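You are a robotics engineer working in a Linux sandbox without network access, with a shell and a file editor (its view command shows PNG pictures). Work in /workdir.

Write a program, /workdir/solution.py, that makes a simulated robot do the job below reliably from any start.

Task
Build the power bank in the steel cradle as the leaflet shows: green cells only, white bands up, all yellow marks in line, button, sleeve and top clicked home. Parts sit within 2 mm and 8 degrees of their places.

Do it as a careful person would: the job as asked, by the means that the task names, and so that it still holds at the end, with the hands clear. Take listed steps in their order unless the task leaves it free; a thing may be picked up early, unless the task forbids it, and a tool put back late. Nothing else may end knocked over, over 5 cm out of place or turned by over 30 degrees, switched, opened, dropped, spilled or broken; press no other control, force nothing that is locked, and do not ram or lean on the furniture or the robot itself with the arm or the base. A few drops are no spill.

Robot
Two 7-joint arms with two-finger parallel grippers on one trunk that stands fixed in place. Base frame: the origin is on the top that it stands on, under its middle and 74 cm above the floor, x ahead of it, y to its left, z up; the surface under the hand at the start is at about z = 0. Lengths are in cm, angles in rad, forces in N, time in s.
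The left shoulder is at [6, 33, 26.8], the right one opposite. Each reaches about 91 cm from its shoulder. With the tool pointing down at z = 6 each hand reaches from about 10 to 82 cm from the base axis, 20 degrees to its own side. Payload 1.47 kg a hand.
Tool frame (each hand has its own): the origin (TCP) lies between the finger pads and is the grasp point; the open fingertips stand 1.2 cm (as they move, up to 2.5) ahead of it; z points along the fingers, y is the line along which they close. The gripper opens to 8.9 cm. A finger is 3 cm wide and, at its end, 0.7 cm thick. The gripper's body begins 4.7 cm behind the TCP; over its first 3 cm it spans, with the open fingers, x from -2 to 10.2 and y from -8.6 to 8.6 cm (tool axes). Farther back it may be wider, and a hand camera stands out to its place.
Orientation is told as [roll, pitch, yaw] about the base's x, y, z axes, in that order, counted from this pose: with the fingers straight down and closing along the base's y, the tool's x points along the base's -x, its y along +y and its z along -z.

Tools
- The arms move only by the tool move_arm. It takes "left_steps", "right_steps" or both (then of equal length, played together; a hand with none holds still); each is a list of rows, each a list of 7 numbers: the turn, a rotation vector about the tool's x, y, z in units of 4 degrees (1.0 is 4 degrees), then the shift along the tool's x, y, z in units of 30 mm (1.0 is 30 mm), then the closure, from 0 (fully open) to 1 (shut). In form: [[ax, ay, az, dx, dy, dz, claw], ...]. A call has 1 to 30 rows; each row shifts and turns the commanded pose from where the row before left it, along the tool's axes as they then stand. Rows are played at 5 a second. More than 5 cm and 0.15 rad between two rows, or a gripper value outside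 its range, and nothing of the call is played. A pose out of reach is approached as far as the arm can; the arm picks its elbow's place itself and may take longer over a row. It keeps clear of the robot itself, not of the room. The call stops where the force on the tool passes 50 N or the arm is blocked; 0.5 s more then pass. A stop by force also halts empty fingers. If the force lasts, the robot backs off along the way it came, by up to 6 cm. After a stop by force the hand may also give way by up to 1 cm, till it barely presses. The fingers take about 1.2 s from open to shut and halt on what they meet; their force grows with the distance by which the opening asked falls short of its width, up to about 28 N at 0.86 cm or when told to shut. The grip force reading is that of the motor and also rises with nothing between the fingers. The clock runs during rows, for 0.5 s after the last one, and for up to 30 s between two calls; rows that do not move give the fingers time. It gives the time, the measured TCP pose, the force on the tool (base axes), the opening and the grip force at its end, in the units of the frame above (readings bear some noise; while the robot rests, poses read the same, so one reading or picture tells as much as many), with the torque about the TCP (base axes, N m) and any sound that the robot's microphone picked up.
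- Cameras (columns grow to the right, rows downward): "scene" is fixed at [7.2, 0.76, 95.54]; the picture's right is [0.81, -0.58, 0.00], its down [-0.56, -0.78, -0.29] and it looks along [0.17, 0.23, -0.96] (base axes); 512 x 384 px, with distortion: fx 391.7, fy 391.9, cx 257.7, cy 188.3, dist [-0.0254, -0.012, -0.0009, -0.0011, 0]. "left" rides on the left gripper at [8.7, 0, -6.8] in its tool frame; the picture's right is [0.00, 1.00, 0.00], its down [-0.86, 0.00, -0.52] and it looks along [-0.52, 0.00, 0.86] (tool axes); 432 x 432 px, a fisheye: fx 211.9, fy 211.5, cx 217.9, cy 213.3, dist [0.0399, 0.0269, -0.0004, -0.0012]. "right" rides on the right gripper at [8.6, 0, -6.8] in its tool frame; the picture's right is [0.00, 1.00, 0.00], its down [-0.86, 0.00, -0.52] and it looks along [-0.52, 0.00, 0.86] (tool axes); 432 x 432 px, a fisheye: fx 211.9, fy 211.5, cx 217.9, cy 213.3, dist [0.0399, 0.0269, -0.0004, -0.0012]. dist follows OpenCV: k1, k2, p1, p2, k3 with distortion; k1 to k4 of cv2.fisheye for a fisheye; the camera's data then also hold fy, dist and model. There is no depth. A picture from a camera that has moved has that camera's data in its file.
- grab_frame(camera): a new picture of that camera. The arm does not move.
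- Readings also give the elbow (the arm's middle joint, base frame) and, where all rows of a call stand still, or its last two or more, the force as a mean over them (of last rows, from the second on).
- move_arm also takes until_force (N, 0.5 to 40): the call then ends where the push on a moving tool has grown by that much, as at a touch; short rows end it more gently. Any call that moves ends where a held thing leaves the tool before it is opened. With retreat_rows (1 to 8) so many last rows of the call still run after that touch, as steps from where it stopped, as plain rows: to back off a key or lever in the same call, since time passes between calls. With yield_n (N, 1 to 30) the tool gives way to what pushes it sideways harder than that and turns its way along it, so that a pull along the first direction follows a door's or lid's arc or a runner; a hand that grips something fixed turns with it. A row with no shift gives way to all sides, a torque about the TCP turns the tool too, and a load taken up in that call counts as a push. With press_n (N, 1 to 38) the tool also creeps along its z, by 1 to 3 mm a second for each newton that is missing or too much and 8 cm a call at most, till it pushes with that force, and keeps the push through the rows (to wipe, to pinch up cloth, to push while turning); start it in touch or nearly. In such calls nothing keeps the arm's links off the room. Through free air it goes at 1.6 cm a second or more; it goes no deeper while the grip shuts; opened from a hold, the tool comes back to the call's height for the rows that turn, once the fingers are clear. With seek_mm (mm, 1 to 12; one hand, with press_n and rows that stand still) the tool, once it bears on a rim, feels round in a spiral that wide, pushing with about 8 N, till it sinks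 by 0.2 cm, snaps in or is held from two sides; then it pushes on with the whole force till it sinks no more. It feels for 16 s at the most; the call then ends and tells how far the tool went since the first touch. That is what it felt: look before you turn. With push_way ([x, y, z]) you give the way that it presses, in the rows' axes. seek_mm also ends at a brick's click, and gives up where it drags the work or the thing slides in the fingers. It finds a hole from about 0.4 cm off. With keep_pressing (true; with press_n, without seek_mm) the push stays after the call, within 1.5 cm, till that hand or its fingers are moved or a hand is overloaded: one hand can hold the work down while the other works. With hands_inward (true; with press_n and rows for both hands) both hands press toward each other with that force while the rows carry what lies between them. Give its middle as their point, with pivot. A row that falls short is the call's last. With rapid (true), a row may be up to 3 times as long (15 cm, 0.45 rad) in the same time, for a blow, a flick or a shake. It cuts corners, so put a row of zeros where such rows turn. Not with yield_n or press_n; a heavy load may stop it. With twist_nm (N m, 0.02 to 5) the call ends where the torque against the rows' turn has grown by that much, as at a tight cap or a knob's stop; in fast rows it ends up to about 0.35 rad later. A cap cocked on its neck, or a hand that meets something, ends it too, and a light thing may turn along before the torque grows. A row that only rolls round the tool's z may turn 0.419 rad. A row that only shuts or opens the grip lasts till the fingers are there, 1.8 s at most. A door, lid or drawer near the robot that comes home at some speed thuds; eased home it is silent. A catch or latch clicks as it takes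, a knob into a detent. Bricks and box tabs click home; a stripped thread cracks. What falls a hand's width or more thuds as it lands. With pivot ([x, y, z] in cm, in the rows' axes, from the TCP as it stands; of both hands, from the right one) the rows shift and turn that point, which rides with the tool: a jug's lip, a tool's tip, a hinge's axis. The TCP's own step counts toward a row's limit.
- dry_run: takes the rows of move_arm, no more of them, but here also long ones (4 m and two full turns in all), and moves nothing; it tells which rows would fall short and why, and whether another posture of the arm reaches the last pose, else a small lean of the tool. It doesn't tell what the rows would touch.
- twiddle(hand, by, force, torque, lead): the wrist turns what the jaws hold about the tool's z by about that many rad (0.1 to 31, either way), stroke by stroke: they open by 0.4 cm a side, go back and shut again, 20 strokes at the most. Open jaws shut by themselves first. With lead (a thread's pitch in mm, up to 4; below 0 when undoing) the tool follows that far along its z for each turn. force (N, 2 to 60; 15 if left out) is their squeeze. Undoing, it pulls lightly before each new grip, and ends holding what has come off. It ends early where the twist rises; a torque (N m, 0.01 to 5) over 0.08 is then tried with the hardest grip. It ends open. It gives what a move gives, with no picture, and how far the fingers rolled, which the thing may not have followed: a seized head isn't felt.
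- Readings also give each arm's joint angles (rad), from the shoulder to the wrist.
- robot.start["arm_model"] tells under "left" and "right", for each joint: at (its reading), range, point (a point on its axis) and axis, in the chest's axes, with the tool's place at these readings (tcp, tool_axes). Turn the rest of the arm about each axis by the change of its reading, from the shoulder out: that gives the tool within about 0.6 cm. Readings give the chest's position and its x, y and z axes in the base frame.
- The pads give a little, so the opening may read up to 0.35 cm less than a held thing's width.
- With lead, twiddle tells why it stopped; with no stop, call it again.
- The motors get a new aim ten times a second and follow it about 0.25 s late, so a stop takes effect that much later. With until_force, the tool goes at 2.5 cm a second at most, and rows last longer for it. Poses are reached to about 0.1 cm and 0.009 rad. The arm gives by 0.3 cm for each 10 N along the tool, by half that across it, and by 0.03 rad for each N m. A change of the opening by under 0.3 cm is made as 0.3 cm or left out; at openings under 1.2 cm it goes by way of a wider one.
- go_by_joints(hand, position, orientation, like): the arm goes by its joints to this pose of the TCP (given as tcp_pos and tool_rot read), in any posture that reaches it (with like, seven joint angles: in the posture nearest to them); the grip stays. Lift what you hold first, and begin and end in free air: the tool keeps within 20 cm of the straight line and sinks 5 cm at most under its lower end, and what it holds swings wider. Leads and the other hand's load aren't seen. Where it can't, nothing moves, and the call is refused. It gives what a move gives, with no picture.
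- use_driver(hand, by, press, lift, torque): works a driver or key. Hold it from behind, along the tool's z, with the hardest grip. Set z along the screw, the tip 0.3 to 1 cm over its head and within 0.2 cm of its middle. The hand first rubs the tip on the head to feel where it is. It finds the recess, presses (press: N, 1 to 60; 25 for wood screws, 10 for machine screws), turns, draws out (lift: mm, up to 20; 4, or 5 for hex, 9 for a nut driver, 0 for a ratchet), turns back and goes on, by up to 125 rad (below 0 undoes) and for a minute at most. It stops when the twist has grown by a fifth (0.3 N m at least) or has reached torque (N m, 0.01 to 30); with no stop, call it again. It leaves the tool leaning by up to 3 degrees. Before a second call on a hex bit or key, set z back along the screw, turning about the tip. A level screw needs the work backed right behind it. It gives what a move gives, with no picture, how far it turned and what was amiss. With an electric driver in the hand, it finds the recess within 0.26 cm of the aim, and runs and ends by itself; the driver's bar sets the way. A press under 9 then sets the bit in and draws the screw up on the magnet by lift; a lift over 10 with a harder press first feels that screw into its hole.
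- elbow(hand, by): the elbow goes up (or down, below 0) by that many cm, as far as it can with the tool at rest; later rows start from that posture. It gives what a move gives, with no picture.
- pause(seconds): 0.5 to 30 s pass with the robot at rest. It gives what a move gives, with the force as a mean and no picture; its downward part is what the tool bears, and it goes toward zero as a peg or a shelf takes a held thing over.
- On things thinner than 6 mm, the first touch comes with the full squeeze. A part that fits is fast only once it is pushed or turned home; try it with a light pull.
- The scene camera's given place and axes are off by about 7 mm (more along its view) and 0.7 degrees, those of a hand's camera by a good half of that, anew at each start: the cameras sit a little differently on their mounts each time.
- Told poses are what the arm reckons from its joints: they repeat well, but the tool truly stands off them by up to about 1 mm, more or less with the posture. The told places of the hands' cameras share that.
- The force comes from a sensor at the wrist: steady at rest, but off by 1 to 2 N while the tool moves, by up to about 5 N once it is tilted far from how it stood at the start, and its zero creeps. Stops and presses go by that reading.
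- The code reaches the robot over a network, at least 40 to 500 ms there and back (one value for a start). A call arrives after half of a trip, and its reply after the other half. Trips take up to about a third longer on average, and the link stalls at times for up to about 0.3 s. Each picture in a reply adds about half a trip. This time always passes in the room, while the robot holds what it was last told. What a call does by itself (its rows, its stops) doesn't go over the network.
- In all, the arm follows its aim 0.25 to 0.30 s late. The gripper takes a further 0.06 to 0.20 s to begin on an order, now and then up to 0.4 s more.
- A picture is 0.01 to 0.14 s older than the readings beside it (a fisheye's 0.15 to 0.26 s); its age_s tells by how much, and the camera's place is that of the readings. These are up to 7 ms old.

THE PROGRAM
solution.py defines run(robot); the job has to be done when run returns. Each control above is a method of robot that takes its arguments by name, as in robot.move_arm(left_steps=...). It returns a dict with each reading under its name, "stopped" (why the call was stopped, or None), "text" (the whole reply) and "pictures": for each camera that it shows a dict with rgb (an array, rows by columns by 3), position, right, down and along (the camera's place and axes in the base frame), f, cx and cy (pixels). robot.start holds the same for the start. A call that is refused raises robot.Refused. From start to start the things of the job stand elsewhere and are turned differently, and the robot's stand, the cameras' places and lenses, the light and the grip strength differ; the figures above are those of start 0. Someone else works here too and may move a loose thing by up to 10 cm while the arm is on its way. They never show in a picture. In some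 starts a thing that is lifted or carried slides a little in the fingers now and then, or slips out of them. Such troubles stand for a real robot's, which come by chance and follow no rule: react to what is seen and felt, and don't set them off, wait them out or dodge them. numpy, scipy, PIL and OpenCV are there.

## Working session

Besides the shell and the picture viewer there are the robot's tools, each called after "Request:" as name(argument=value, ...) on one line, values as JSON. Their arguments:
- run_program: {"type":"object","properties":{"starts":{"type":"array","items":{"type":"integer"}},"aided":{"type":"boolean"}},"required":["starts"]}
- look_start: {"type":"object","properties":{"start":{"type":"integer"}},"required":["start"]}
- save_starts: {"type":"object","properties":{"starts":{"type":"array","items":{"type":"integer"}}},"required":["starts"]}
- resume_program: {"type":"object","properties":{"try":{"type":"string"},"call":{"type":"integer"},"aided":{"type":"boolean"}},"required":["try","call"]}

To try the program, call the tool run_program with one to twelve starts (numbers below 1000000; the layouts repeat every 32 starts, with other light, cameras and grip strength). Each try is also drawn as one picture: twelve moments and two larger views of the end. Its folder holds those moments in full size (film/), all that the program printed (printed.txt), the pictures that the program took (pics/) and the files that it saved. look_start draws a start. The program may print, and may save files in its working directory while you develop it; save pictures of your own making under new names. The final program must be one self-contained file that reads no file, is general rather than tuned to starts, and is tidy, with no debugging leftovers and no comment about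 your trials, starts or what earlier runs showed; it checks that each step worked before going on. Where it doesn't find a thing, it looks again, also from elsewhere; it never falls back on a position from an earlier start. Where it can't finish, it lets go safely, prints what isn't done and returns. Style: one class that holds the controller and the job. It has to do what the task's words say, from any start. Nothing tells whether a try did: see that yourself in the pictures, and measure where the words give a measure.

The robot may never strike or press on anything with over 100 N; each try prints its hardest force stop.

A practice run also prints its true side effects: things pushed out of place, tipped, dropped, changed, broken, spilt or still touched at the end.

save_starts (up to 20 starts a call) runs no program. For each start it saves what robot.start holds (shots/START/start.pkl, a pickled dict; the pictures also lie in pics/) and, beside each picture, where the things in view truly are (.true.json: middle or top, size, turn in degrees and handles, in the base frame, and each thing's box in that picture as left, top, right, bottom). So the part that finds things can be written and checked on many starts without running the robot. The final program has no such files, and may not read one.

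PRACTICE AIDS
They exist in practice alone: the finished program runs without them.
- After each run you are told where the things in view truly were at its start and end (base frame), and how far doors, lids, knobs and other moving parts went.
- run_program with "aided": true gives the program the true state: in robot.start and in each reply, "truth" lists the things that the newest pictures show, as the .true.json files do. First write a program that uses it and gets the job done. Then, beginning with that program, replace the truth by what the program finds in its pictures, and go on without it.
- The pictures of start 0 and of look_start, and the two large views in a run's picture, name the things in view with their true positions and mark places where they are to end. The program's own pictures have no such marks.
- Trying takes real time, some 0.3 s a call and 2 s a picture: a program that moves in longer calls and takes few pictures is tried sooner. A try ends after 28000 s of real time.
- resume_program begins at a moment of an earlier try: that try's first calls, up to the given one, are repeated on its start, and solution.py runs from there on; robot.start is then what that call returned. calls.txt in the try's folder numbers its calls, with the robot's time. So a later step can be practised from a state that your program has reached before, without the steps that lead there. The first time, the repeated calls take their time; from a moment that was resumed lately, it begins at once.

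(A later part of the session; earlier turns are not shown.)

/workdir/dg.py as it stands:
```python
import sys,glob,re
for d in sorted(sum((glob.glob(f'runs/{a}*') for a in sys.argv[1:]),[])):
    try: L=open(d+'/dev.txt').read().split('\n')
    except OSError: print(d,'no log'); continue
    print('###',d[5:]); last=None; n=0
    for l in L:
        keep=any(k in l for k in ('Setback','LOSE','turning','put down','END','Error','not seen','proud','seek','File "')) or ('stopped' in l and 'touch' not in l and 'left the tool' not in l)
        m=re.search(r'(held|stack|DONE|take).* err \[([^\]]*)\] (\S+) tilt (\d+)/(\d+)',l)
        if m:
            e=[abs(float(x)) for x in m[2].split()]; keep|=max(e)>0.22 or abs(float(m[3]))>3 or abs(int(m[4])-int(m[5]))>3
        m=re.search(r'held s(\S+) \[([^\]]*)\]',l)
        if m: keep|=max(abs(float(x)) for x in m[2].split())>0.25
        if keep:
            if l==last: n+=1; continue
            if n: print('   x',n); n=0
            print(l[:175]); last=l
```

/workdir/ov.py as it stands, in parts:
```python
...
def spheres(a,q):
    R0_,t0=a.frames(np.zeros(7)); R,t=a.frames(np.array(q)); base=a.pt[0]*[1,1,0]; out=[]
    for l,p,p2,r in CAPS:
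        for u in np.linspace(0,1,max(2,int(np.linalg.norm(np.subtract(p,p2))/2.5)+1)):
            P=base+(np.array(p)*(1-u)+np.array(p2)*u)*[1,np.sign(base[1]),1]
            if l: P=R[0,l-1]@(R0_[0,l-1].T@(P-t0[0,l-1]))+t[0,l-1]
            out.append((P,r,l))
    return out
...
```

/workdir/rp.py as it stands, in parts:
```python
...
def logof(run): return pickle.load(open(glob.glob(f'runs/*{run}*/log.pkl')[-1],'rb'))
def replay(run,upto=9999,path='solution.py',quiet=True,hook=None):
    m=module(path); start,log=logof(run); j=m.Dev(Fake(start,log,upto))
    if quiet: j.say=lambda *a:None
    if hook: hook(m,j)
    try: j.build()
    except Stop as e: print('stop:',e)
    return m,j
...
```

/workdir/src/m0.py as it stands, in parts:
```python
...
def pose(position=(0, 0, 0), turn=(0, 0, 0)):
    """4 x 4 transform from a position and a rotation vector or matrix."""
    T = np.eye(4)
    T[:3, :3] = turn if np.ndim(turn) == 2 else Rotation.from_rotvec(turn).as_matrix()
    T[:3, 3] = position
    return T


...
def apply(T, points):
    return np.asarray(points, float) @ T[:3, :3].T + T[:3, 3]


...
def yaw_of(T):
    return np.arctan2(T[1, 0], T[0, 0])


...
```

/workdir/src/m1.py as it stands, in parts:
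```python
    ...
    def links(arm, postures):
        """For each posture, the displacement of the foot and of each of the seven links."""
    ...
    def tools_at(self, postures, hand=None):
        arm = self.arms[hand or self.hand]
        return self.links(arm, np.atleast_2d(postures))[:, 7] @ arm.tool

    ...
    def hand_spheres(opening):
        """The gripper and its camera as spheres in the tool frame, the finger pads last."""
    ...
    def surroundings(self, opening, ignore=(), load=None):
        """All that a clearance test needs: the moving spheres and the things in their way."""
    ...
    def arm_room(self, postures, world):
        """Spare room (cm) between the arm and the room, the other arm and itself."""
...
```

```bash
cd /workdir; cat src/m5.py dev.py rp.py lay.py; python3 dg.py 015 | head -150
```

```text
    # ------------------------------------------------------------------ moving a part elsewhere

    def free_spots(self, thing):
        """Places on the table that are seen to be free and easy to reach, best first."""
        room = self.box_gaps(self.patches + UP, self.surroundings(0, ignore=[thing]))
        reach = np.linalg.norm(self.patches - self.arms[self.main].foot, axis=1)
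        local = apply(inverse(self.stack[0].pose), self.patches)
        worth = (np.minimum(room, 8) - 0.3 * np.maximum(np.abs(reach - 42) - 8, 0)
                 - 0.05 * np.linalg.norm(local, axis=1) - 5 * self.unseen)
        worth[(room < 4) | (local[:, 1] < -28) | (local[:, 1] > 12) | (local[:, 0] > 15)] = -np.inf
        spots = []
        while len(spots) < 6 and np.isfinite(worth.max()):
            spots.append(self.patches[worth.argmax()])
            worth[np.linalg.norm(self.patches - spots[-1], axis=1) < 5] = -np.inf
        return spots

    def plan_putting(self, thing, held, posture):
        """A free spot, and a way down to it, for a part so held; held.stand is how it is to stand."""
        world = self.surroundings(held.width + 1.4, ignore=[thing])
        for spot in self.free_spots(thing):
            plans = []
            for yaw in np.arange(12) * np.pi / 6:
                tool = self.resting(thing.kind, flat_pose(0, 0, yaw) @ held.stand, spot) @ inverse(held.in_hand)
                height = max(self.headroom(tool, held.width, self.load_of(held)), self.headroom(tool, held.width + 1.4))
                plan = self.plan_way(self.way_down(tool, height), world, posture)
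                if plan:
                    plan.tool = tool
                    plans.append(plan)
            if plans:
                return min(plans, key=lambda plan: plan.cost)

    def put_down(self):
        """Sets the held part down on a free spot and lets it settle there."""
        held = self.held
        plan = self.plan_putting(held, held, self.joints())
        if plan is None:
            raise Setback(f"there is no free spot for the {held.kind.name}")
        self.go(plan)
        self.feel_down(pose(1.2 * UP) @ plan.tool, 0.8)
        self.feel_down(pose(-0.5 * UP) @ plan.tool, 0.15)
        held.pose, held.sightings, self.held = self.tool() @ held.in_hand, [], None
        self.set_fingers(held.width + 1.4)
        self.call("pause", seconds=1.0)
        self.rise()
        self.lose(held, 4.0)
        self.look()

    def level_closings(self, thing):
        """The level directions along which the fingers could close on a part, with its width."""
        kind, (x, y, z) = thing.kind, thing.pose[:3, :3].T
        if kind.round and abs(z[2]) > 0.7:
            ways = [(spin(z, angle) @ x, kind.width) for angle in np.arange(6) * np.pi / 6]
        elif kind.round:
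            ways = [(np.cross(z, UP) / np.linalg.norm(z[:2]), kind.width), (z, kind.height)]
        elif kind is BOARD:
            ways = [(x, kind.width), (y, 1.5)] if z[2] > 0.9 else [(x, 3.8), (y, 3.8)]
        else:
            ways = [(x, kind.width), (y, kind.width), (z, kind.height)]
        return [(side * way, width) for way, width in ways for side in (1, -1) if abs(way[2]) < 0.3]

    def turning_grips(self, thing):
        """Grips, leaning this way or that, with the turn toward upright that each allows."""
        kind, up, grips = thing.kind, thing.pose[:3, 2], []
        upright = up[2] > 0.95
        aim = apply(thing.pose, np.add(kind.hold, 0.5 * UP) if upright else kind.middle)
        tips_over = 0.6 < kind.height / kind.width < 1.4
        for closing, width in self.level_closings(thing):
            down = np.cross(closing, np.cross(closing, UP)) / np.linalg.norm(closing[:2])
            straight = pose(aim, np.column_stack([np.cross(closing, down), closing, down]))
            needed = 0 if upright or abs(closing @ up) > 0.5 else np.arctan2(np.cross(up, UP) @ closing, up[2])
            turns = {0.0, *(np.sign(needed) * min(abs(needed), most) for most in (1.92, 1.75, np.pi / 2, 1.1 if tips_over else np.pi / 2))}
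            for turn, lean, beside in itertools.product(turns, np.radians(np.arange(-40, 76, 5)), (0, 0.5, -0.5, 0.9, -0.9)):
                if not -0.7 < lean + turn < 1.33:
                    continue
                stand = pose(turn=closing * turn) @ pose(turn=thing.pose[:3, :3])
                tool = straight @ pose(turn=(0, lean, 0)) @ pose((beside, 0, 0))
                put = self.resting(kind, stand, (0, 0, 0)) @ inverse(thing.pose) @ tool
                depth = min(0.8, *((T[2, 3] - 1.5 * abs(T[2, 0]) - 0.12) / -T[2, 2] for T in (tool, put)))
                if depth > 0.1:
                    worth = (4 * abs(turn) + 3 * min(depth, 0.5) - 0.5 * abs(beside)
                             - max(0, -lean, -lean - turn) - 0.5 * max(0, lean, lean + turn))
                    tool = inverse(thing.pose) @ tool @ pose((0, 0, depth - tip_ahead(width)))
                    grips.append(Record(worth=worth, tool=tool, width=width, stand=stand, turn=turn))
        return sorted(grips, key=lambda grip: -grip.worth)

    def plan_turning(self, thing):
        """The best grip by which this hand can move a part to a free spot, nearer to upright."""
        best, puts = None, 0
        for option in self.turning_grips(thing):
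            if best and option.worth < best.worth - 0.15 or puts > 12:
                break
            held = Record(kind=thing.kind, width=option.width, in_hand=inverse(option.tool), stand=option.stand)
            put = self.resting(thing.kind, option.stand, (0, 0, 0)) @ option.tool
            body = self.hand_spheres(option.width + 1.4)[0]
            if (apply(put, body[:, :3])[:, 2] - body[:, 3]).min() < 0.5:
                continue
            grip = self.plan_grip(thing, option.tool, option.width)
            if grip and (best is None or grip.cost < best.cost):
                puts += 1
                if self.plan_putting(thing, held, grip.plan.posture):
                    grip.stand, grip.worth, best = option.stand, best.worth if best else option.worth, grip
        return best

    def rearrange(self, thing):
        """Takes up a part that cannot be built in as it lies, with the other hand if need be."""
        grip = self.plan_turning(thing)
        if grip is None:
            spot = self.middle(thing)
            self.park(spot)
            self.hand = self.helper
            self.look_for(spot[None] + thing.kind.height * UP, np.ones(1))
            grip = any(thing is t for t in self.loose) and self.plan_turning(thing)
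        if not grip:
            raise Setback(f"neither hand can get at the {thing.kind.name}")
        self.take(thing, grip)


NAMES={'steel cradle':'cradle','black cell shell':'shell','green cell':'cell','white contact cap':'cap','blue charge board':'board','orange button':'button','teal sleeve':'sleeve','black top cap':'top'}
class Dev(PowerBankBuilder):
    def __init__(self,robot):
        super().__init__(robot); self.log=[]; self.truth=robot.start.get('truth',[]); self.ncall=0; self.npic=0
    def loc(self,p): return apply(inverse(self.stack[0].pose),p) if self.stack else np.array(p)
    def say(self,*a): print('[%d t%.0f p%d]'%(self.ncall,self.state['t'],self.npic),*a)
    def call(self,control,**a):
        r=super().call(control,**a); self.ncall+=1; self.log.append((control,a,r))
        if control=='grab_frame': self.truth=r.get('truth',[]); self.npic+=1
        ex=[l.split('; the commanded')[0][:170] for l in r['text'].split('\n') if not l.startswith(('left_','right_','t:','chest','left joints','truth','picture','head pan'))]
        ex=[e for e in ex if e and not e.startswith(('paused','forces'))]
        if control!='grab_frame' and (r.get('stopped') or 'heard' in r['text'] or 'press_n' in a):
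            self.say('   ',control,{k:v for k,v in a.items() if k in('press_n','seek_mm')} or '','tcp',self.loc(self.tool()[:3,3]),'foot %.2f'%self.foot_height() if self.held else '','F',self.reading('ft_force'),'op',self.opening(),[e.replace('the force on the tool changed by as much as was asked','touch') for e in ex])
        return r
    def err(self,thing):
        c=[t for t in self.truth if NAMES.get(t['name'])==thing.kind.name]
        if not c: return ''
        m=apply(thing.pose,[0,0,c[0]['size'][2]/2] if c[0]['tilt']<30 else thing.kind.middle); t=min(c,key=lambda t:np.linalg.norm(m-t['centre']))
        dy=np.degrees(wrap(yaw_of(thing.pose)-np.radians(t['yaw'])))
        if thing.kind.round: dy=0
        if thing.kind is SLEEVE: dy=(dy+45)%90-45
        return '%s err %s %.1f tilt %.0f/%d'%(thing.kind.name,self.loc(m)-self.loc(t['centre']),dy,np.degrees(np.arccos(np.clip(thing.pose[2,2],-1,1))),t['tilt'])
    def look_for(self,*a):
        t0=time.process_time(); r=super().look_for(*a)
        self.say('look_for',len(a[0]),r,self.loc(self.tool()[:3,3]),'lack',[k.name for k in self.lacking()],'n',len(self.loose),'cpu %.1f'%(time.process_time()-t0)); return r
    def lose(self,thing,*a): self.say('LOSE',thing.kind.name,self.loc(self.middle(thing)),len(thing.sightings),self.err(thing)); super().lose(thing,*a)
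    def take(self,thing,grip):
        self.say('== take',self.hand,self.err(thing),self.loc(self.middle(thing)),'cost %.1f'%grip.cost); super().take(thing,grip)
    def gauge_held(self,view,spread):
        b=self.held.in_hand.copy(); r=super().gauge_held(view,spread); self.held.pose=self.tool()@self.held.in_hand
        self.say('  held s%.2f'%r,self.held.in_hand[:3,3]-b[:3,3],np.degrees(b[:3,:3]@turn_between(b,self.held.in_hand)),self.err(self.held)); return r
    def gauge_stack(self,view,step):
        b=self.seat_of(step); super().gauge_stack(view,step); g=next(t for t in self.stack if t.kind is step.on)
        self.say('  stack',self.loc(self.seat_of(step)[:3,3])[:2],'moved',(self.loc(self.seat_of(step)[:3,3])-self.loc(b[:3,3]))[:2],self.err(g))
    def inspect(self,step):
        try: super().inspect(step)
        finally: self.say('  DONE',self.err(self.stack[-1]))
    def plan_turning(self,thing):
        t0=time.process_time(); g=super().plan_turning(thing)
        if g:
            T=thing.pose@g.tool; P=g.stand@g.tool
            self.say('  turning',self.hand,self.err(thing),'lean %.0f -> %.0f'%(np.degrees(np.arcsin(T[2,0])),np.degrees(np.arcsin(P[2,0]))),'w',g.width,'worth %.1f'%g.worth,'cpu %.1f'%(time.process_time()-t0))
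        else: self.say('  turning NONE',self.hand,self.err(thing),self.loc(self.middle(thing)),'cpu %.1f'%(time.process_time()-t0))
        return g
    def put_down(self):
        k=self.held.kind; super().put_down(); self.say('  put down',self.loc(self.tool()[:3,3]),[(self.loc(t['centre']),t['tilt']) for t in self.truth if NAMES.get(t['name'])==k.name])
    def route(self,a,b,w):
        t0=time.process_time(); p=super().route(a,b,w)
        if p is None or len(p)>2:
            T=self.tools_at(np.vstack([np.linspace(x,y,10) for x,y in zip(p,p[1:])])) if p else None
            self.say('  route',p and len(p),'zmax %.0f lean %.0f'%(T[:,2,3].max(),np.degrees(np.arccos(np.clip(-T[:,2,2],-1,1))).max()) if p else '','cpu %.1f'%(time.process_time()-t0))
        return p


def run(robot):
    global time
    import pickle,time,traceback
    np.set_printoptions(precision=2,suppress=True,linewidth=200)
    import sys; out=sys.stdout; sys.stdout=open('dev.txt','w',buffering=1)
    j=Dev(robot)
    try: j.build()
    except Exception: print(traceback.format_exc())
    j.say('END',len(j.stack),'cpu %.0f'%time.process_time(),'mount',j.mounts['left'][:3,3])
    pickle.dump((robot.start,j.log),open('log.pkl','wb')); sys.stdout.close(); sys.stdout=out
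    print('stack',len(j.stack),'setbacks',open('dev.txt').read().count('Setback:'))
import os; os.environ['OMP_NUM_THREADS']='1'; os.environ['OPENBLAS_NUM_THREADS']='1'
import pickle,time,sys,glob,importlib.util
import numpy as np,cv2
cv2.setNumThreads(1); np.set_printoptions(precision=2,suppress=True,linewidth=200)
def module(path='solution.py'):
    spec=importlib.util.spec_from_file_location('sol',path); m=importlib.util.module_from_spec(spec); sys.modules['sol']=m; spec.loader.exec_module(m); m.time=time; return m
class Stop(Exception): pass
class Fake:
    class Refused(Exception): pass
    def __init__(s,start,log,upto): s.start=start; s.log=log; s.i=0; s.upto=upto
    def __getattr__(s,name):
        def f(**a):
            if s.i>=min(s.upto,len(s.log)): raise Stop('end')
            c,b,r=s.log[s.i]
            if c!=name: raise Stop(f'diverged at {s.i}: {name} vs {c}')
            s.i+=1; return r
        return f
def logof(run): return pickle.load(open(glob.glob(f'runs/*{run}*/log.pkl')[-1],'rb'))
def replay(run,upto=9999,path='solution.py',quiet=True,hook=None):
    m=module(path); start,log=logof(run); j=m.Dev(Fake(start,log,upto))
    if quiet: j.say=lambda *a:None
    if hook: hook(m,j)
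    try: j.build()
    except Stop as e: print('stop:',e)
    return m,j
def crop(rgb,uv,half=None,size=300,gamma=.7,dots=True):
    c=((uv.max(0)+uv.min(0))/2); h=half or np.ptp(uv,axis=0).max()/2+14; z=size/(2*h)
    M=np.array([[z,0,size/2-z*c[0]],[0,z,size/2-z*c[1]]],float)
    im=cv2.warpAffine((255*(np.clip(rgb,0,255)/255.)**gamma).astype(np.uint8),M,(size,size),flags=cv2.INTER_CUBIC)
    if dots:
        for p in uv@M[:,:2].T+M[:,2]: cv2.circle(im,(int(p[0]*8),int(p[1]*8)),8,(255,0,0),-1,shift=3)
    return im
def overlay(j,v,things,others=(),**k):
    P,a=j.shown_edges(v,things,others)
    if not len(P): P=np.array([j.middle(things[0])])
    return crop(v.rgb,j.project(v,P),**k)
def sheet(ims,n,name='v/a.png'):
    ims=ims+[ims[0]*0]*(-len(ims)%n); cv2.imwrite(name,np.vstack([np.hstack(ims[i:i+n]) for i in range(0,len(ims),n)])[...,::-1])
def label(im,s): cv2.putText(im,s,(3,14),0,.45,(255,255,0),1); return im
import json,pickle,numpy as np,cv2
def things(s):
    th={}
    for c in ('scene','left','right'):
        for t in json.load(open(f'/workdir/shots/{s}/pics/000_{c}.true.json'))['things']:
            th[(t['name'],tuple(t['centre']))]=t
    return [th[k] for k in sorted(th)]
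if __name__=='__main__':
  col={'black cell shell':(0,0,0),'black top cap':(90,90,90),'blue charge board':(255,0,0),'green cell':(0,180,0),'orange button':(0,120,255),'steel cradle':(160,140,140),'teal sleeve':(150,150,0),'white contact cap':(200,200,255),'wooden cell stand':(40,80,140),'rusty cell':(0,0,150)}
  ims=[]
  for s in range(32):
    im=np.full((400,400,3),255,np.uint8)
    P=lambda x,y:(int((70-y)*4),int((90-x)*4))
    T=[t for t in things(s) if 'size' in t]
    names=[t['name'] for t in T]
    for t in T:
        a=np.radians(t.get('yaw',0));R=np.array([[np.cos(a),-np.sin(a)],[np.sin(a),np.cos(a)]])
        h=np.array(t['size'][:2])/2
        pts=[P(*(np.array(t['centre'][:2])+R@(h*k))) for k in ((1,1),(1,-1),(-1,-1),(-1,1))]
        if t['name'] in col: cv2.fillPoly(im,[np.array(pts)],col[t['name']])
        else: cv2.polylines(im,[np.array(pts)],True,(200,0,200))
    cv2.circle(im,P(6,33),int(6.3*4),(0,0,255),1);cv2.circle(im,P(6,-33),int(6.3*4),(0,0,255),1);cv2.circle(im,P(0,0),20,(0,0,0),1)
    d=pickle.load(open(f'shots/{s}/start.pkl','rb'))
    cv2.drawMarker(im,P(*d['left_tcp_pos'][:2]),(0,0,255));cv2.drawMarker(im,P(*d['right_tcp_pos'][:2]),(255,0,0))
    cv2.putText(im,str(s),(5,25),0,1,(0,0,0),2); cv2.rectangle(im,(0,0),(399,399),(0,0,0))
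    ims.append(im)
    cr=[t for t in T if t['name']=='steel cradle']; lf=[t for t in T if 'leaflet' in t['name']]
    print(s,[(t['centre'],t.get('yaw')) for t in cr+lf],names.count('green cell'),[n for n in col if n not in names],[ (t['name'],t['tilt']) for t in T if t['name'] in col and t.get('tilt',0)!=0], [(t['centre'],t.get('yaw')) for t in T if 'rusty' in t['name']])
  for k in range(2):
    m=np.vstack([np.hstack(ims[i:i+4]) for i in range(16*k,16*k+16,4)])
    cv2.imwrite(f'v/lay{k}.png',m)
### 015_start107
[31 t64 p8] LOSE shell [-19.53   1.21  10.52] 0 shell err [0.02 0.03 8.72] -0.3 tilt 0/0
Setback: the shell slipped out of the fingers.
Setback: a move was stopped (stopped (left hand): the held thing left the tool; the commanded pose is now the measured one).
[67 t137 p17] LOSE shell [-0.03 -0.07 10.8 ] 0 shell err [19.72 -1.54  9.  ] 168.3 tilt 0/0
Setback: the shell slipped out of the fingers.
[72 t147 p18] LOSE cell [ 9.3  -7.77  3.25] 8 cell err [ 0.1  -0.05 -0.05] 0.0 tilt 0/0
Setback: a move was stopped (stopped (left hand): the held thing left the tool; the commanded pose is now the measured one).
Setback: no shell is to be seen.
   x 14
[1730 t3960 p468] LOSE shell [ 21.2  -10.64   2.47] 1 shell err [ 3.54 -2.28 -2.23] 68.3 tilt 90/90
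Setback: no shell is to be seen.
   x 2
  File "solution.py", line 1601, in run
  File "solution.py", line 1421, in build
  File "solution.py", line 1413, in carry_out
    raise Setback(f"the {step.kind.name} could not be put in")
<run_path>.Setback: the shell could not be put in
[1993 t4601 p539] END 1 cpu 1600 mount [0.3  0.08 0.24]
### 015_start112
[125 t206 p30] LOSE cell [ 2.8  12.33  9.5 ] 0 cell err [-0.01  0.05  6.21] 0.0 tilt 0/0
Setback: the cell slipped out of the fingers.
[164 t268 p39]   turning left cell err [-0.05  0.05 -0.02] 0.0 tilt 90/90 lean -20 -> 70 w 1.8 worth 6.4 cpu 36.7
[190 t343 p43] LOSE cell [ -9.45 -19.91   3.17] 0 cell err [-10.57 -18.78  -2.03] 0.0 tilt 0/0
[192 t344 p44]   put down [ -9.38 -22.04  11.02] [(array([ 1.13, -1.13,  5.2 ]), 0), (array([1.13, 0.99, 5.2 ]), 0), (array([-1.06,  1.06,  5.2 ]), 0), (array([ -9.39, -19.88,
[333 t562 p74] LOSE sleeve [ -1.8  -11.61   2.71] 8 sleeve err [ 8.73 -2.89  0.  ] 0.0 tilt 0/0
Setback: the sleeve is not where it was.
[367 t634 p81]     move_arm {'press_n': 8, 'seek_mm': 3} tcp [ 0.14 -0.11 10.35] foot 4.63 F [ 3.8 -1.1  7.5] op 4.99 ['the left tool went since the first touch: [-0.17, 0.03,
Setback: the sleeve did not go in.
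[374 t642 p82]   held s0.76 [0.06 0.   0.33] [-0.02  1.07 -0.09] sleeve err [0.04 0.02 0.01] -0.3 tilt 1/1
[437 t739 p91] END 11 cpu 212 mount [ 0.2  -0.12 -0.5 ]
### 015_start121
[360 t658 p74] END 11 cpu 137 mount [ 0.22 -0.14 -0.33]
### 015_start200
[114 t216 p25]   turning left cell err [-0.14  0.11 -0.05] 0.0 tilt 0/0 lean -10 -> -10 w 1.8 worth 1.4 cpu 6.6
[133 t255 p29]     move_arm  tcp [-12.54 -17.62   8.65] foot 1.21 F [-0.9  0.  -0.9] op 1.76 ['the left forearm leant on something, up to 51 N', 'hardest press of base, trunk 
[134 t256 p29]     move_arm  tcp [-12.62 -17.65   8.71] foot 1.27 F [-0.6 -0.4 -0.8] op 1.76 ['the left forearm leant on something, up to 43 N', 'hardest press of base, trunk 
[135 t257 p29]     move_arm  tcp [-12.7  -17.74   8.71] foot 1.27 F [-0.7  0.  -0.8] op 1.76 ['the left forearm leant on something, up to 41 N', 'hardest press of base, trunk 
[136 t258 p29]     move_arm  tcp [-12.77 -17.82   8.74] foot 1.30 F [-0.7 -0.1 -0.5] op 1.76 ['the left forearm leant on something, up to 42 N', 'hardest press of base, trunk 
[137 t259 p29]     move_arm  tcp [-12.84 -17.88   8.75] foot 1.31 F [-0.8 -0.2 -0.6] op 1.76 ['the left forearm leant on something, up to 39 N', 'hardest press of base, trunk 
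[138 t260 p29]     move_arm  tcp [-12.96 -17.95   8.75] foot 1.31 F [-0.6 -0.4 -0.6] op 1.76 ['the left forearm leant on something, up to 40 N', 'hardest press of base, trunk 
[139 t265 p29]     go_by_joints  tcp [-13.3  -17.84   8.64] foot 1.20 F [-0.9 -0.2 -0.5] op 1.76 ['the left forearm leant on something, up to 65 N', 'hardest press of base, tr
Setback: a move was stopped (stopped (left hand): the arm was blocked (forearm on something outside); the commanded pose is now the measured one).
[140 t266 p29]     move_arm  tcp [-13.39 -17.94   8.65] foot 1.21 F [-0.8 -0.2 -0.5] op 1.76 ['the left forearm leant on something, up to 39 N', 'hardest press of base, trunk 
[141 t267 p29]     move_arm  tcp [-13.48 -17.99   8.68] foot 1.25 F [-1.1 -0.3 -0.4] op 1.76 ['the left forearm leant on something, up to 41 N', 'hardest press of base, trunk 
[142 t268 p29]     move_arm  tcp [-13.55 -18.06   8.68] foot 1.25 F [-0.8 -0.3 -0.7] op 1.76 ['the left forearm leant on something, up to 36 N', 'hardest press of base, trunk 
[143 t274 p29]     go_by_joints  tcp [-13.69 -18.     8.62] foot 1.19 F [-1.   0.  -0.5] op 1.76 ['the left forearm leant on something, up to 54 N', 'hardest press of base, tr
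Setback: a move was stopped (stopped (left hand): the arm was blocked (forearm on something outside); the commanded pose is now the measured one).
[144 t274 p29]     move_arm  tcp [-13.84 -18.11   8.65] foot 1.22 F [-1.  -0.3 -0.7] op 1.76 ['the left forearm leant on something, up to 40 N', 'hardest press of base, trunk 
[145 t275 p29]     move_arm  tcp [-13.94 -18.2    8.68] foot 1.25 F [-1.  -0.2 -0.5] op 1.76 ['the left forearm leant on something, up to 45 N', 'hardest press of base, trunk 
[146 t276 p29]     move_arm  tcp [-14.   -18.29   8.73] foot 1.31 F [-0.9 -0.3 -0.4] op 1.76 ['the left forearm leant on something, up to 45 N', 'hardest press of base, trunk 
[147 t282 p29]     go_by_joints  tcp [-14.65 -17.57   8.55] foot 1.12 F [-0.6 -0.3 -0.8] op 1.76 ['the left forearm leant on something, up to 80 N', 'hardest press of base, tr
Setback: a move was stopped (stopped (left hand): the arm was blocked (forearm on something outside); the commanded pose is now the measured one).
[148 t284 p29]     move_arm  tcp [-14.66 -17.82   9.07] foot 1.65 F [-1.  -0.4 -0.5] op 1.76 ['the left forearm leant on something, up to 48 N', 'hardest press of base, trunk 
[161 t311 p29] LOSE cell [-17.96   4.25   3.22] 0 cell err [-18.94   3.32  -1.99] 0.0 tilt 0/0
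[163 t312 p30]   put down [-17.67   3.94  11.56] [(array([0.96, 0.93, 5.21]), 0), (array([  3.3 , -23.16,   3.29]), 0), (array([-18.04,   4.1 ,   3.31]), 0), (array([ 0.96, -1
[166 t318 p31]   turning left cell err [-0.04 -0.09 -0.05] 0.0 tilt 0/0 lean -15 -> -15 w 1.8 worth 1.3 cpu 10.3
Setback: the robot refused a move (it found no way there; nothing moved).
   x 17
  File "solution.py", line 1601, in run
  File "solution.py", line 1421, in build
  File "solution.py", line 1413, in carry_out
    raise Setback(f"the {step.kind.name} could not be put in")
<run_path>.Setback: the cell could not be put in
[194 t377 p35] END 4 cpu 158 mount [ 0.4  -0.1  -0.21]
### 015_start203
[130 t217 p30] LOSE cell [ 12.09 -16.8   12.09] 0 cell err [-0.02  0.04  8.78] 0.0 tilt 0/0
Setback: the cell slipped out of the fingers.
[169 t287 p39]   turning left cell err [ 0.01  0.06 -0.03] 0.0 tilt 90/90 lean -20 -> 70 w 1.8 worth 6.4 cpu 43.2
[187 t346 p43] LOSE cell [ 11.12 -23.65  12.35] 0 cell err [-4.11 -5.21 11.45] 0.0 tilt 70/90
Setback: the cell slipped out of the fingers.
[194 t358 p45]   turning left cell err [ 0.05  0.08 -0.03] 0.0 tilt 90/90 lean -20 -> 70 w 1.8 worth 6.4 cpu 22.4
[217 t421 p49] LOSE cell [ -0.46 -25.97   3.18] 0 cell err [-4.31 -2.23  2.27] 0.0 tilt 0/90
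[219 t422 p50]   put down [  0.5  -23.94  10.98] [(array([-1.02,  0.94,  5.2 ]), 0), (array([1.1 , 0.94, 5.2 ]), 0), (array([ -0.39, -26.  ,   3.31]), 0), (array([ 1.1 , -1.18
[407 t722 p88] LOSE top [-19.24   9.91   0.55] 8 top err [ 1.45  6.72 -0.05] -1.9 tilt 0/0
Setback: the top is not where it was.
[455 t797 p96] END 11 cpu 257 mount [ 0.07 -0.38  0.18]
### 015_start212
[85 t167 p19]   turning left cell err [ 0.06 -0.   -0.05] 0.0 tilt 0/0 lean -10 -> -10 w 1.8 worth 1.4 cpu 8.6
[118 t246 p23] LOSE cell [-18.91   6.96   3.25] 0 cell err [-19.91   5.8   -1.93] 0.0 tilt 0/0
[120 t247 p24]   put down [-18.67   6.76  11.53] [(array([0.99, 1.16, 5.19]), 0), (array([ 6.47, 12.17,  3.29]), 0), (array([-18.82,   6.93,   3.29]), 0), (array([14.27, 11.88
[235 t477 p49] LOSE cap [ -6.87 -10.96   0.44] 8 cap err [ 9.32 -1.64  0.  ] 29.0 tilt 0/0
Setback: the cap is not where it was.
[307 t607 p64]   turning NONE left button err [ 0.11 -0.07 -0.05] 0.0 tilt 0/0 [  1.37 -22.94   0.54] cpu 23.4
Setback: there is no free route for the arm.
[309 t639 p64]   turning NONE left button err [ 0.11 -0.07 -0.05] 0.0 tilt 0/0 [  1.37 -22.94   0.54] cpu 21.3
Setback: there is no free route for the arm.
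[310 t670 p64]   turning NONE left button err [ 0.11 -0.07 -0.05] 0.0 tilt 0/0 [  1.37 -22.94   0.54] cpu 20.0
Setback: there is no free route for the arm.
[311 t701 p64]   turning NONE left button err [ 0.11 -0.07 -0.05] 0.0 tilt 0/0 [  1.37 -22.94   0.54] cpu 19.7
Setback: there is no free route for the arm.
[312 t732 p64]   turning NONE left button err [ 0.11 -0.07 -0.05] 0.0 tilt 0/0 [  1.37 -22.94   0.54] cpu 24.8
[321 t791 p65]   turning NONE right button err [ 0.1  -0.13 -0.05] 0.0 tilt 0/0 [  1.35 -22.98   0.54] cpu 9.1
Setback: neither hand can get at the button.
[328 t821 p65]   turning NONE left button err [ 0.1  -0.13 -0.05] 0.0 tilt 0/0 [  1.35 -22.98   0.54] cpu 29.0
Setback: there is no free route for the arm.
[329 t852 p65]   turning NONE left button err [ 0.1  -0.13 -0.05] 0.0 tilt 0/0 [  1.35 -22.98   0.54] cpu 25.9
Setback: there is no free route for the arm.
[330 t883 p65]   turning NONE left button err [ 0.1  -0.13 -0.05] 0.0 tilt 0/0 [  1.35 -22.98   0.54] cpu 26.0
Setback: there is no free route for the arm.
[331 t914 p65]   turning NONE left button err [ 0.1  -0.13 -0.05] 0.0 tilt 0/0 [  1.35 -22.98   0.54] cpu 26.9
Setback: there is no free route for the arm.
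[332 t945 p65]   turning NONE left button err [ 0.1  -0.13 -0.05] 0.0 tilt 0/0 [  1.35 -22.98   0.54] cpu 26.0
Setback: there is no free route for the arm.
[333 t976 p65]   turning NONE left button err [ 0.1  -0.13 -0.05] 0.0 tilt 0/0 [  1.35 -22.98   0.54] cpu 27.2
[342 t1030 p66]   turning NONE right button err [ 0.08 -0.13 -0.05] 0.0 tilt 0/0 [  1.34 -22.98   0.54] cpu 9.2
Setback: neither hand can get at the button.
Setback: there is no free route for the arm.
[348 t1070 p66]   turning NONE left button err [ 0.08 -0.13 -0.05] 0.0 tilt 0/0 [  1.34 -22.98   0.54] cpu 25.6
[357 t1119 p67]   turning NONE right button err [ 0.05 -0.14 -0.05] 0.0 tilt 0/0 [  1.33 -22.99   0.54] cpu 9.2
Setback: neither hand can get at the button.
  File "solution.py", line 1601, in run
  File "solution.py", line 1421, in build
  File "solution.py", line 1413, in carry_out
    raise Setback(f"the {step.kind.name} could not be put in")
<run_path>.Setback: the button could not be put in
[357 t1119 p67] END 8 cpu 750 mount [-0.35 -0.12 -0.17]
```

```bash
cd /workdir; sed -n '/turning left cell/,/put down/p' runs/015_start200/dev.txt | cut -c1-420 | head -12; ls runs/015_start200 runs/015_start200/film; python3 - <<'E'
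import rp,numpy as np
s,log=rp.logof('015_start200')
for i in range(112,136):
    c,a,r=log[i]
    print(i+1,c,np.array(r.get('left_joint angles',[])),r.get('left_tcp_pos'),r.get('left_elbow'),r.get('left_tool_rot'),np.array(a.get('like',[])))
print(log[133][2]['text'])
E
```

```text
[114 t216 p25]   turning left cell err [-0.14  0.11 -0.05] 0.0 tilt 0/0 lean -10 -> -10 w 1.8 worth 1.4 cpu 6.6
[114 t216 p25] == take left cell err [-0.14  0.11 -0.05] 0.0 tilt 0/0 [-12.44 -17.56   3.25] cost 3.4
[115 t226 p25]   route 5 zmax 15 lean 37 cpu 1.8
[132 t252 p29]   held s0.90 [-0.   -0.04  0.  ] [-0.01  0.    0.03] cell err [-0.11  0.01 -0.05] 0.0 tilt 0/0
[133 t255 p29]     move_arm  tcp [-12.54 -17.62   8.65] foot 1.21 F [-0.9  0.  -0.9] op 1.76 ['the left forearm leant on something, up to 51 N', 'hardest press of base, trunk or arm so far: 51 N', 'stops so far: 1', 'stopped in row 3 (left hand): the arm was blocked (forearm on something outside)']
[134 t256 p29]     move_arm  tcp [-12.62 -17.65   8.71] foot 1.27 F [-0.6 -0.4 -0.8] op 1.76 ['the left forearm leant on something, up to 43 N', 'hardest press of base, trunk or arm so far: 51 N', 'stops so far: 2', 'stopped in row 1 (left hand): the arm was blocked (forearm on something outside)']
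[135 t257 p29]     move_arm  tcp [-12.7  -17.74   8.71] foot 1.27 F [-0.7  0.  -0.8] op 1.76 ['the left forearm leant on something, up to 41 N', 'hardest press of base, trunk or arm so far: 51 N', 'stops so far: 3', 'stopped in row 1 (left hand): the arm was blocked (forearm on something outside)']
[136 t258 p29]     move_arm  tcp [-12.77 -17.82   8.74] foot 1.30 F [-0.7 -0.1 -0.5] op 1.76 ['the left forearm leant on something, up to 42 N', 'hardest press of base, trunk or arm so far: 51 N', 'stops so far: 4', 'stopped in row 1 (left hand): the arm was blocked (forearm on something outside)']
[137 t259 p29]     move_arm  tcp [-12.84 -17.88   8.75] foot 1.31 F [-0.8 -0.2 -0.6] op 1.76 ['the left forearm leant on something, up to 39 N', 'hardest press of base, trunk or arm so far: 51 N', 'stops so far: 5', 'stopped in row 1 (left hand): the arm was blocked (forearm on something outside)']
[138 t260 p29]     move_arm  tcp [-12.96 -17.95   8.75] foot 1.31 F [-0.6 -0.4 -0.6] op 1.76 ['the left forearm leant on something, up to 40 N', 'hardest press of base, trunk or arm so far: 51 N', 'stops so far: 6', 'stopped in row 1 (left hand): the arm was blocked (forearm on something outside)']
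[138 t260 p29]   route 6 zmax 16 lean 39 cpu 2.8
[139 t265 p29]     go_by_joints  tcp [-13.3  -17.84   8.64] foot 1.20 F [-0.9 -0.2 -0.5] op 1.76 ['the left forearm leant on something, up to 65 N', 'hardest press of base, trunk or arm so far: 62 N', 'stops so far: 7', 'stopped (left hand): the arm was blocked (forearm on something outside)']
runs/015_start200:
calls.txt
dev.txt
film
film.png
log.pkl
pics
printed.txt
solution.py

runs/015_start200/film:
00_0s.png
01_20s.png
02_54s.png
03_71s.png
04_87s.png
05_119s.png
06_144s.png
07_188s.png
08_226s.png
09_274s.png
10_352s.png
11_408s.png
113 pause [ 0.07 -0.66  0.2   2.83  0.15  0.97 -1.42] [31.55, 25.97, 15.31] [-7.9, 32.99, 53.11] [0.003, 0.003, 1.58] []
114 grab_frame [] None None None []
115 move_arm [ 0.07 -0.66  0.2   2.83  0.15  0.97 -1.42] [31.55, 25.97, 15.3] [-7.9, 32.99, 53.11] [0.003, 0.003, 1.58] []
116 go_by_joints [ 0.09 -0.55 -0.01  2.9   0.78  0.55 -1.74] [39.15, 25.72, 15.28] [-4.8, 34.01, 54.51] [-0.164, 0.51, 1.911] [ 0.06 -0.55  0.02  2.9   0.8   0.56 -1.75]
117 go_by_joints [ 0.06 -0.44 -0.17  2.96  1.45  0.15 -2.08] [39.04, 38.88, 11.1] [-1.79, 34.3, 55.49] [-0.209, 0.6, 2.522] [ 0.05 -0.44 -0.16  2.97  1.45  0.15 -2.08]
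118 go_by_joints [ 0.13 -0.4  -0.3   2.82  2.23 -0.36 -2.4 ] [32.06, 47.75, 11.73] [-0.49, 35.41, 55.8] [-0.222, 0.448, -3.087] [ 0.15 -0.4  -0.32  2.81  2.24 -0.37 -2.42]
119 go_by_joints [ 0.16 -0.46 -0.47  2.81  2.44 -0.61 -2.55] [23.84, 48.52, 11.26] [-2.31, 36.79, 55.2] [-0.18, 0.246, -2.847] [ 0.08 -0.43 -0.41  2.8   2.49 -0.59 -2.63]
120 go_by_joints [ 0.14 -0.41 -0.56  2.8   2.9  -0.89 -2.81] [15.39, 39.6, 11.55] [-1.1, 36.83, 55.39] [-0.002, -0.173, -2.616] [ 0.08 -0.39 -0.52  2.8   2.92 -0.88 -2.85]
121 pause [ 0.14 -0.41 -0.57  2.8   2.9  -0.89 -2.81] [15.38, 39.6, 11.54] [-1.09, 36.8, 55.51] [0.0, -0.174, -2.614] []
122 grab_frame [] None None None []
123 move_arm [ 0.21 -0.39 -0.63  2.81  2.87 -0.85 -2.78] [15.3, 39.51, 10.52] [-0.49, 37.59, 55.51] [0.0, -0.174, -2.623] []
124 pause [ 0.21 -0.39 -0.63  2.81  2.87 -0.85 -2.78] [15.3, 39.51, 10.51] [-0.49, 37.59, 55.51] [0.0, -0.174, -2.623] []
125 grab_frame [] None None None []
126 move_arm [ 0.57 -0.41 -0.94  2.85  2.72 -0.76 -2.57] [15.24, 39.49, 7.61] [0.99, 41.31, 54.9] [0.0, -0.176, -2.616] []
127 pause [ 0.57 -0.41 -0.94  2.85  2.72 -0.76 -2.57] [15.25, 39.49, 7.61] [0.99, 41.31, 54.9] [0.0, -0.176, -2.616] []
128 grab_frame [] None None None []
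129 move_arm [ 0.61 -0.41 -0.97  2.85  2.7  -0.76 -2.56] [15.25, 39.6, 7.44] [1.09, 41.7, 54.89] [-0.002, -0.176, -2.616] []
130 move_arm [ 0.61 -0.41 -0.97  2.85  2.71 -0.76 -2.55] [15.34, 39.55, 7.44] [1.2, 41.71, 54.9] [-0.002, -0.176, -2.616] []
131 pause [ 0.61 -0.41 -0.97  2.85  2.71 -0.76 -2.55] [15.34, 39.55, 7.44] [1.2, 41.71, 54.9] [-0.002, -0.176, -2.616] []
132 grab_frame [] None None None []
133 move_arm [ 0.57 -0.46 -0.9   2.85  2.7  -0.82 -2.53] [15.05, 39.52, 8.65] [-0.3, 41.99, 54.5] [-0.011, -0.178, -2.627] []
134 move_arm [ 0.58 -0.47 -0.9   2.86  2.69 -0.83 -2.52] [15.02, 39.6, 8.71] [-0.38, 42.0, 54.39] [-0.016, -0.177, -2.625] []
135 move_arm [ 0.58 -0.47 -0.9   2.86  2.69 -0.83 -2.51] [14.93, 39.68, 8.71] [-0.38, 42.0, 54.39] [-0.021, -0.178, -2.62] []
136 move_arm [ 0.58 -0.47 -0.9   2.86  2.68 -0.83 -2.5 ] [14.85, 39.75, 8.74] [-0.38, 42.0, 54.39] [-0.026, -0.178, -2.616] []
t: 256.0
left_tcp_pos: [15.02, 39.6, 8.71]
left_tool_rot: [-0.016, -0.177, -2.625]
left_ft_force: [-0.6, -0.4, -0.8]
left_wrist_torque: [0.06, -0.06, -0.01]
left_opening: 1.76
left_grip_force: 27.6
left_joint angles: [0.576, -0.466, -0.899, 2.857, 2.693, -0.826, -2.515]
left_elbow: [-0.38, 42.0, 54.39]
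right_tcp_pos: [40.01, -33.01, 35.99]
right_tool_rot: [0.0, 0.003, -1.569]
right_ft_force: [0.0, 0.0, -0.1]
right_wrist_torque: [-0.01, 0.0, 0.0]
right_opening: 8.88
right_grip_force: 0.1
right_joint angles: [0.213, -0.468, -0.161, 2.101, -0.07, 1.503, -1.499]
right_elbow: [-2.19, -35.62, 55.32]
left joints allow a turn about the tool's z of: [0.698, -1.047]
the left forearm leant on something, up to 43 N
chest position: [0.01, -0.02, 26.82]
chest axes: [[1.0, 0.0, 0.0001], [0.0, 1.0, 0.0005], [-0.0001, -0.0005, 1.0]]
hardest press of base, trunk or arm so far: 51 N
stops so far: 2
stopped in row 1 (left hand): the arm was blocked (forearm on something outside); the commanded pose is now the measured one
```

View /workdir/runs/015_start200/film/09_274s.png

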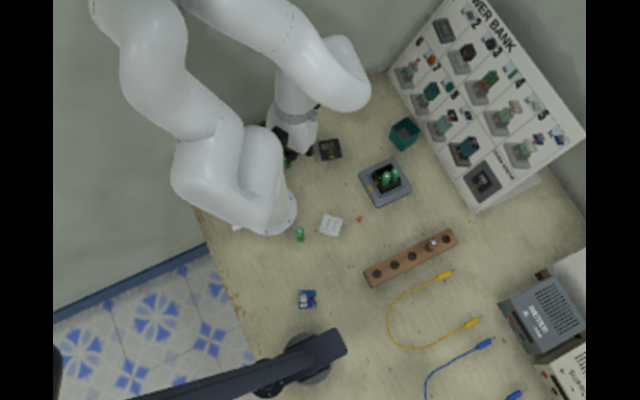

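```bash
cd /workdir; cat > tmp_a.py <<'E'
import rp,numpy as np
m,j=rp.replay('015_start200',133)
s,log=rp.logof('015_start200')
w=j.surroundings(1.8)
arm=j.arms['left']
print(j.stack[0].pose[:3,3],np.degrees(m.yaw_of(j.stack[0].pose)))
print(arm.limits.T)
for i in (119,122,125,128,129,132,133,137):
    q=np.array(log[i][2]['left_joint angles'])
    L=j.links(arm,q[None])[0]
    C=np.array([m.apply(L[k],s_[:3]) for k,s_ in zip(arm.link,arm.spheres)])
    loc=j.loc(C); g=loc[:,0]-arm.spheres[:,3]
    k=g.argmin()
    G=np.vstack(j.hand_spheres(3.2)); Gc=m.apply(j.tools_at(q)[0],G[:,:3])
    def gap(a,ra,b,rb): return (np.linalg.norm(a[:,None]-b,axis=2)-ra[:,None]-rb).min()
    r=arm.spheres[:,3]; l=arm.link
    print(i+1,q,'min local x %.1f'%g.min(),'link',arm.link[k],loc[k],'room %.1f'%j.arm_room(q[None],w)[0],
      'grip-l0 %.1f'%gap(Gc,G[:,3],C[l==0],r[l==0]),'l6-l<=3 %.1f'%gap(C[l==6],r[l==6],C[l<=3],r[l<=3]),'l5-l<=2 %.1f'%gap(C[l==5],r[l==5],C[l<=2],r[l<=2]))
for i in range(166,194):
    c,a,r=log[i]; print(i+1,c,np.array(r.get('left_joint angles',[])),r.get('left_tcp_pos'),r.get('left_tool_rot'),np.array(a.get('like',[])))
E
python3 tmp_a.py; tail -32 runs/015_start200/dev.txt | head -16; grep -n -i refus runs/015_start200/calls.txt | head -3; tail -3 runs/015_start200/calls.txt
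```

```text
stop: end
[32.67 26.98 -0.01] -90.0039517333336
[[-3.05 -2.02 -3.05 -0.05 -3.05 -1.66 -3.05]
 [ 3.05  2.06  3.05  3.16  3.05  3.11  3.05]]
120 [ 0.14 -0.41 -0.56  2.8   2.9  -0.89 -2.81] min local x -24.8 link 4 [-20.52 -26.29  52.82] room 1.5 grip-l0 4.6 l6-l<=3 4.9 l5-l<=2 9.2
123 [ 0.21 -0.39 -0.63  2.81  2.87 -0.85 -2.78] min local x -25.4 link 4 [-21.11 -25.6   52.29] room 0.9 grip-l0 4.6 l6-l<=3 4.9 l5-l<=2 9.0
126 [ 0.57 -0.41 -0.94  2.85  2.72 -0.76 -2.57] min local x -27.9 link 4 [-23.62 -23.6   49.88] room -1.6 grip-l0 4.4 l6-l<=3 4.8 l5-l<=2 8.5
129 [ 0.61 -0.41 -0.97  2.85  2.7  -0.76 -2.56] min local x -28.2 link 4 [-23.86 -23.4   49.67] room -1.9 grip-l0 4.6 l6-l<=3 4.9 l5-l<=2 8.5
130 [ 0.61 -0.41 -0.97  2.85  2.71 -0.76 -2.55] min local x -28.1 link 4 [-23.82 -23.29  49.68] room -1.8 grip-l0 4.6 l6-l<=3 4.9 l5-l<=2 8.5
133 [ 0.57 -0.46 -0.9   2.85  2.7  -0.82 -2.53] min local x -28.2 link 4 [-23.89 -24.25  49.74] room -1.9 grip-l0 4.2 l6-l<=3 4.6 l5-l<=2 8.5
134 [ 0.58 -0.47 -0.9   2.86  2.69 -0.83 -2.52] min local x -28.2 link 4 [-23.9  -24.25  49.71] room -1.9 grip-l0 4.2 l6-l<=3 4.6 l5-l<=2 8.5
138 [ 0.58 -0.47 -0.9   2.86  2.68 -0.84 -2.48] min local x -28.2 link 4 [-23.86 -24.25  49.68] room -1.9 grip-l0 4.1 l6-l<=3 4.6 l5-l<=2 8.4
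167 move_arm [-0.28 -0.86  0.25  2.94  0.22  1.06 -2.58] [28.8, 34.0, 14.96] [-0.003, 0.0, 0.789] []
168 go_by_joints [ 0.2  -0.61  0.01  2.9   0.86  0.58 -2.58] [37.97, 20.78, 16.91] [-0.548, 0.269, 0.958] [ 0.2  -0.61  0.01  2.91  0.87  0.58 -2.59]
169 go_by_joints [ 0.66 -0.35 -0.21  2.88  1.54  0.11 -2.6 ] [39.71, 20.51, 11.55] [-0.482, 0.429, 1.499] [ 0.68 -0.36 -0.24  2.88  1.52  0.1  -2.59]
170 go_by_joints [ 1.06 -0.47 -0.35  2.86  1.75 -0.16 -2.44] [37.89, 16.64, 14.8] [-0.45, 0.539, 1.707] [ 1.05 -0.46 -0.35  2.83  1.87 -0.15 -2.56]
171 go_by_joints [ 1.44 -0.56 -0.47  2.79  2.17 -0.43 -2.48] [31.25, 13.59, 15.41] [-0.216, 0.557, 1.974] [ 1.41 -0.55 -0.46  2.78  2.22 -0.41 -2.54]
172 go_by_joints [ 1.77 -0.49 -0.62  2.79  2.54 -0.68 -2.54] [20.44, 17.42, 10.91] [-0.059, 0.18, 2.091] [ 1.75 -0.48 -0.62  2.78  2.56 -0.67 -2.58]
173 go_by_joints [ 2.09 -0.41 -0.77  2.78  2.9  -0.93 -2.62] [9.69, 23.35, 11.65] [0.0, -0.26, 2.093] [ 2.09 -0.41 -0.77  2.78  2.9  -0.93 -2.62]
174 pause [ 2.09 -0.41 -0.77  2.78  2.91 -0.93 -2.62] [9.64, 23.34, 11.61] [-0.002, -0.262, 2.094] []
175 grab_frame [] None None []
176 move_arm [ 2.17 -0.39 -0.85  2.79  2.88 -0.89 -2.6 ] [9.79, 23.42, 10.51] [-0.002, -0.262, 2.093] []
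177 pause [ 2.17 -0.39 -0.85  2.79  2.88 -0.89 -2.6 ] [9.81, 23.44, 10.56] [-0.002, -0.262, 2.094] []
178 grab_frame [] None None []
179 move_arm [ 2.49 -0.39 -1.15  2.82  2.77 -0.78 -2.46] [9.69, 23.4, 7.33] [0.0, -0.262, 2.093] []
180 pause [ 2.49 -0.39 -1.15  2.83  2.77 -0.78 -2.46] [9.69, 23.4, 7.34] [0.0, -0.26, 2.094] []
181 grab_frame [] None None []
182 move_arm [ 2.48 -0.39 -1.14  2.82  2.77 -0.78 -2.46] [9.68, 23.42, 7.45] [-0.002, -0.26, 2.093] []
183 move_arm [ 2.5  -0.39 -1.16  2.82  2.77 -0.78 -2.48] [9.68, 23.42, 7.45] [0.004, -0.269, 2.093] []
184 pause [ 2.5  -0.39 -1.16  2.82  2.77 -0.78 -2.48] [9.68, 23.41, 7.45] [0.004, -0.269, 2.093] []
185 grab_frame [] None None []
186 move_arm [ 2.56 -0.89 -0.91  2.78  2.66 -1.24 -2.05] [9.67, 23.39, 15.53] [0.005, -0.267, 2.093] []
187 move_arm [ 2.56 -0.89 -0.91  2.78  2.66 -1.24 -2.05] [9.68, 23.39, 15.52] [0.004, -0.267, 2.093] []
188 move_arm [ 2.56 -0.89 -0.91  2.78  2.66 -1.24 -2.05] [9.68, 23.38, 15.52] [0.004, -0.267, 2.093] []
189 move_arm [ 2.56 -0.89 -0.91  2.78  2.66 -1.24 -2.05] [9.68, 23.38, 15.52] [0.004, -0.267, 2.093] []
190 move_arm [ 2.56 -0.89 -0.91  2.78  2.66 -1.24 -2.05] [9.68, 23.39, 15.52] [0.004, -0.267, 2.093] []
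191 move_arm [ 2.56 -0.89 -0.91  2.78  2.66 -1.24 -2.05] [9.68, 23.39, 15.52] [0.004, -0.267, 2.093] []
192 go_by_joints [ 2.08 -0.83 -0.86  2.59  2.18 -0.77 -2.2 ] [27.89, 7.71, 19.81] [0.188, 0.522, 2.307] [ 2.08 -0.83 -0.86  2.58  2.18 -0.77 -2.2 ]
193 go_by_joints [ 1.83 -0.53 -0.67  2.85  1.69 -0.29 -2.37] [27.34, 4.66, 13.7] [-0.361, 0.557, 1.346] [ 1.87 -0.55 -0.71  2.85  1.68 -0.31 -2.37]
194 move_arm [ 1.87 -0.56 -0.71  2.83  1.75 -0.32 -2.44] [27.32, 4.68, 14.04] [-0.361, 0.559, 1.347] []
[191 t367 p35]   route 5 zmax 20 lean 41 cpu 1.5
Setback: the robot refused a move (it found no way there; nothing moved).
[192 t372 p35]   route 3 zmax 22 lean 46 cpu 0.6
Setback: the robot refused a move (it found no way there; nothing moved).
Setback: the robot refused a move (it found no way there; nothing moved).
Setback: the robot refused a move (it found no way there; nothing moved).
Setback: the robot refused a move (it found no way there; nothing moved).
Setback: the robot refused a move (it found no way there; nothing moved).
Setback: the robot refused a move (it found no way there; nothing moved).
Setback: the robot refused a move (it found no way there; nothing moved).
Setback: the robot refused a move (it found no way there; nothing moved).
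Setback: the robot refused a move (it found no way there; nothing moved).
Setback: the robot refused a move (it found no way there; nothing moved).
Setback: the robot refused a move (it found no way there; nothing moved).
Setback: the robot refused a move (it found no way there; nothing moved).
Setback: the robot refused a move (it found no way there; nothing moved).
192 371.7 s go_by_joints
193 376.0 s go_by_joints
194 377.1 s move_arm
```

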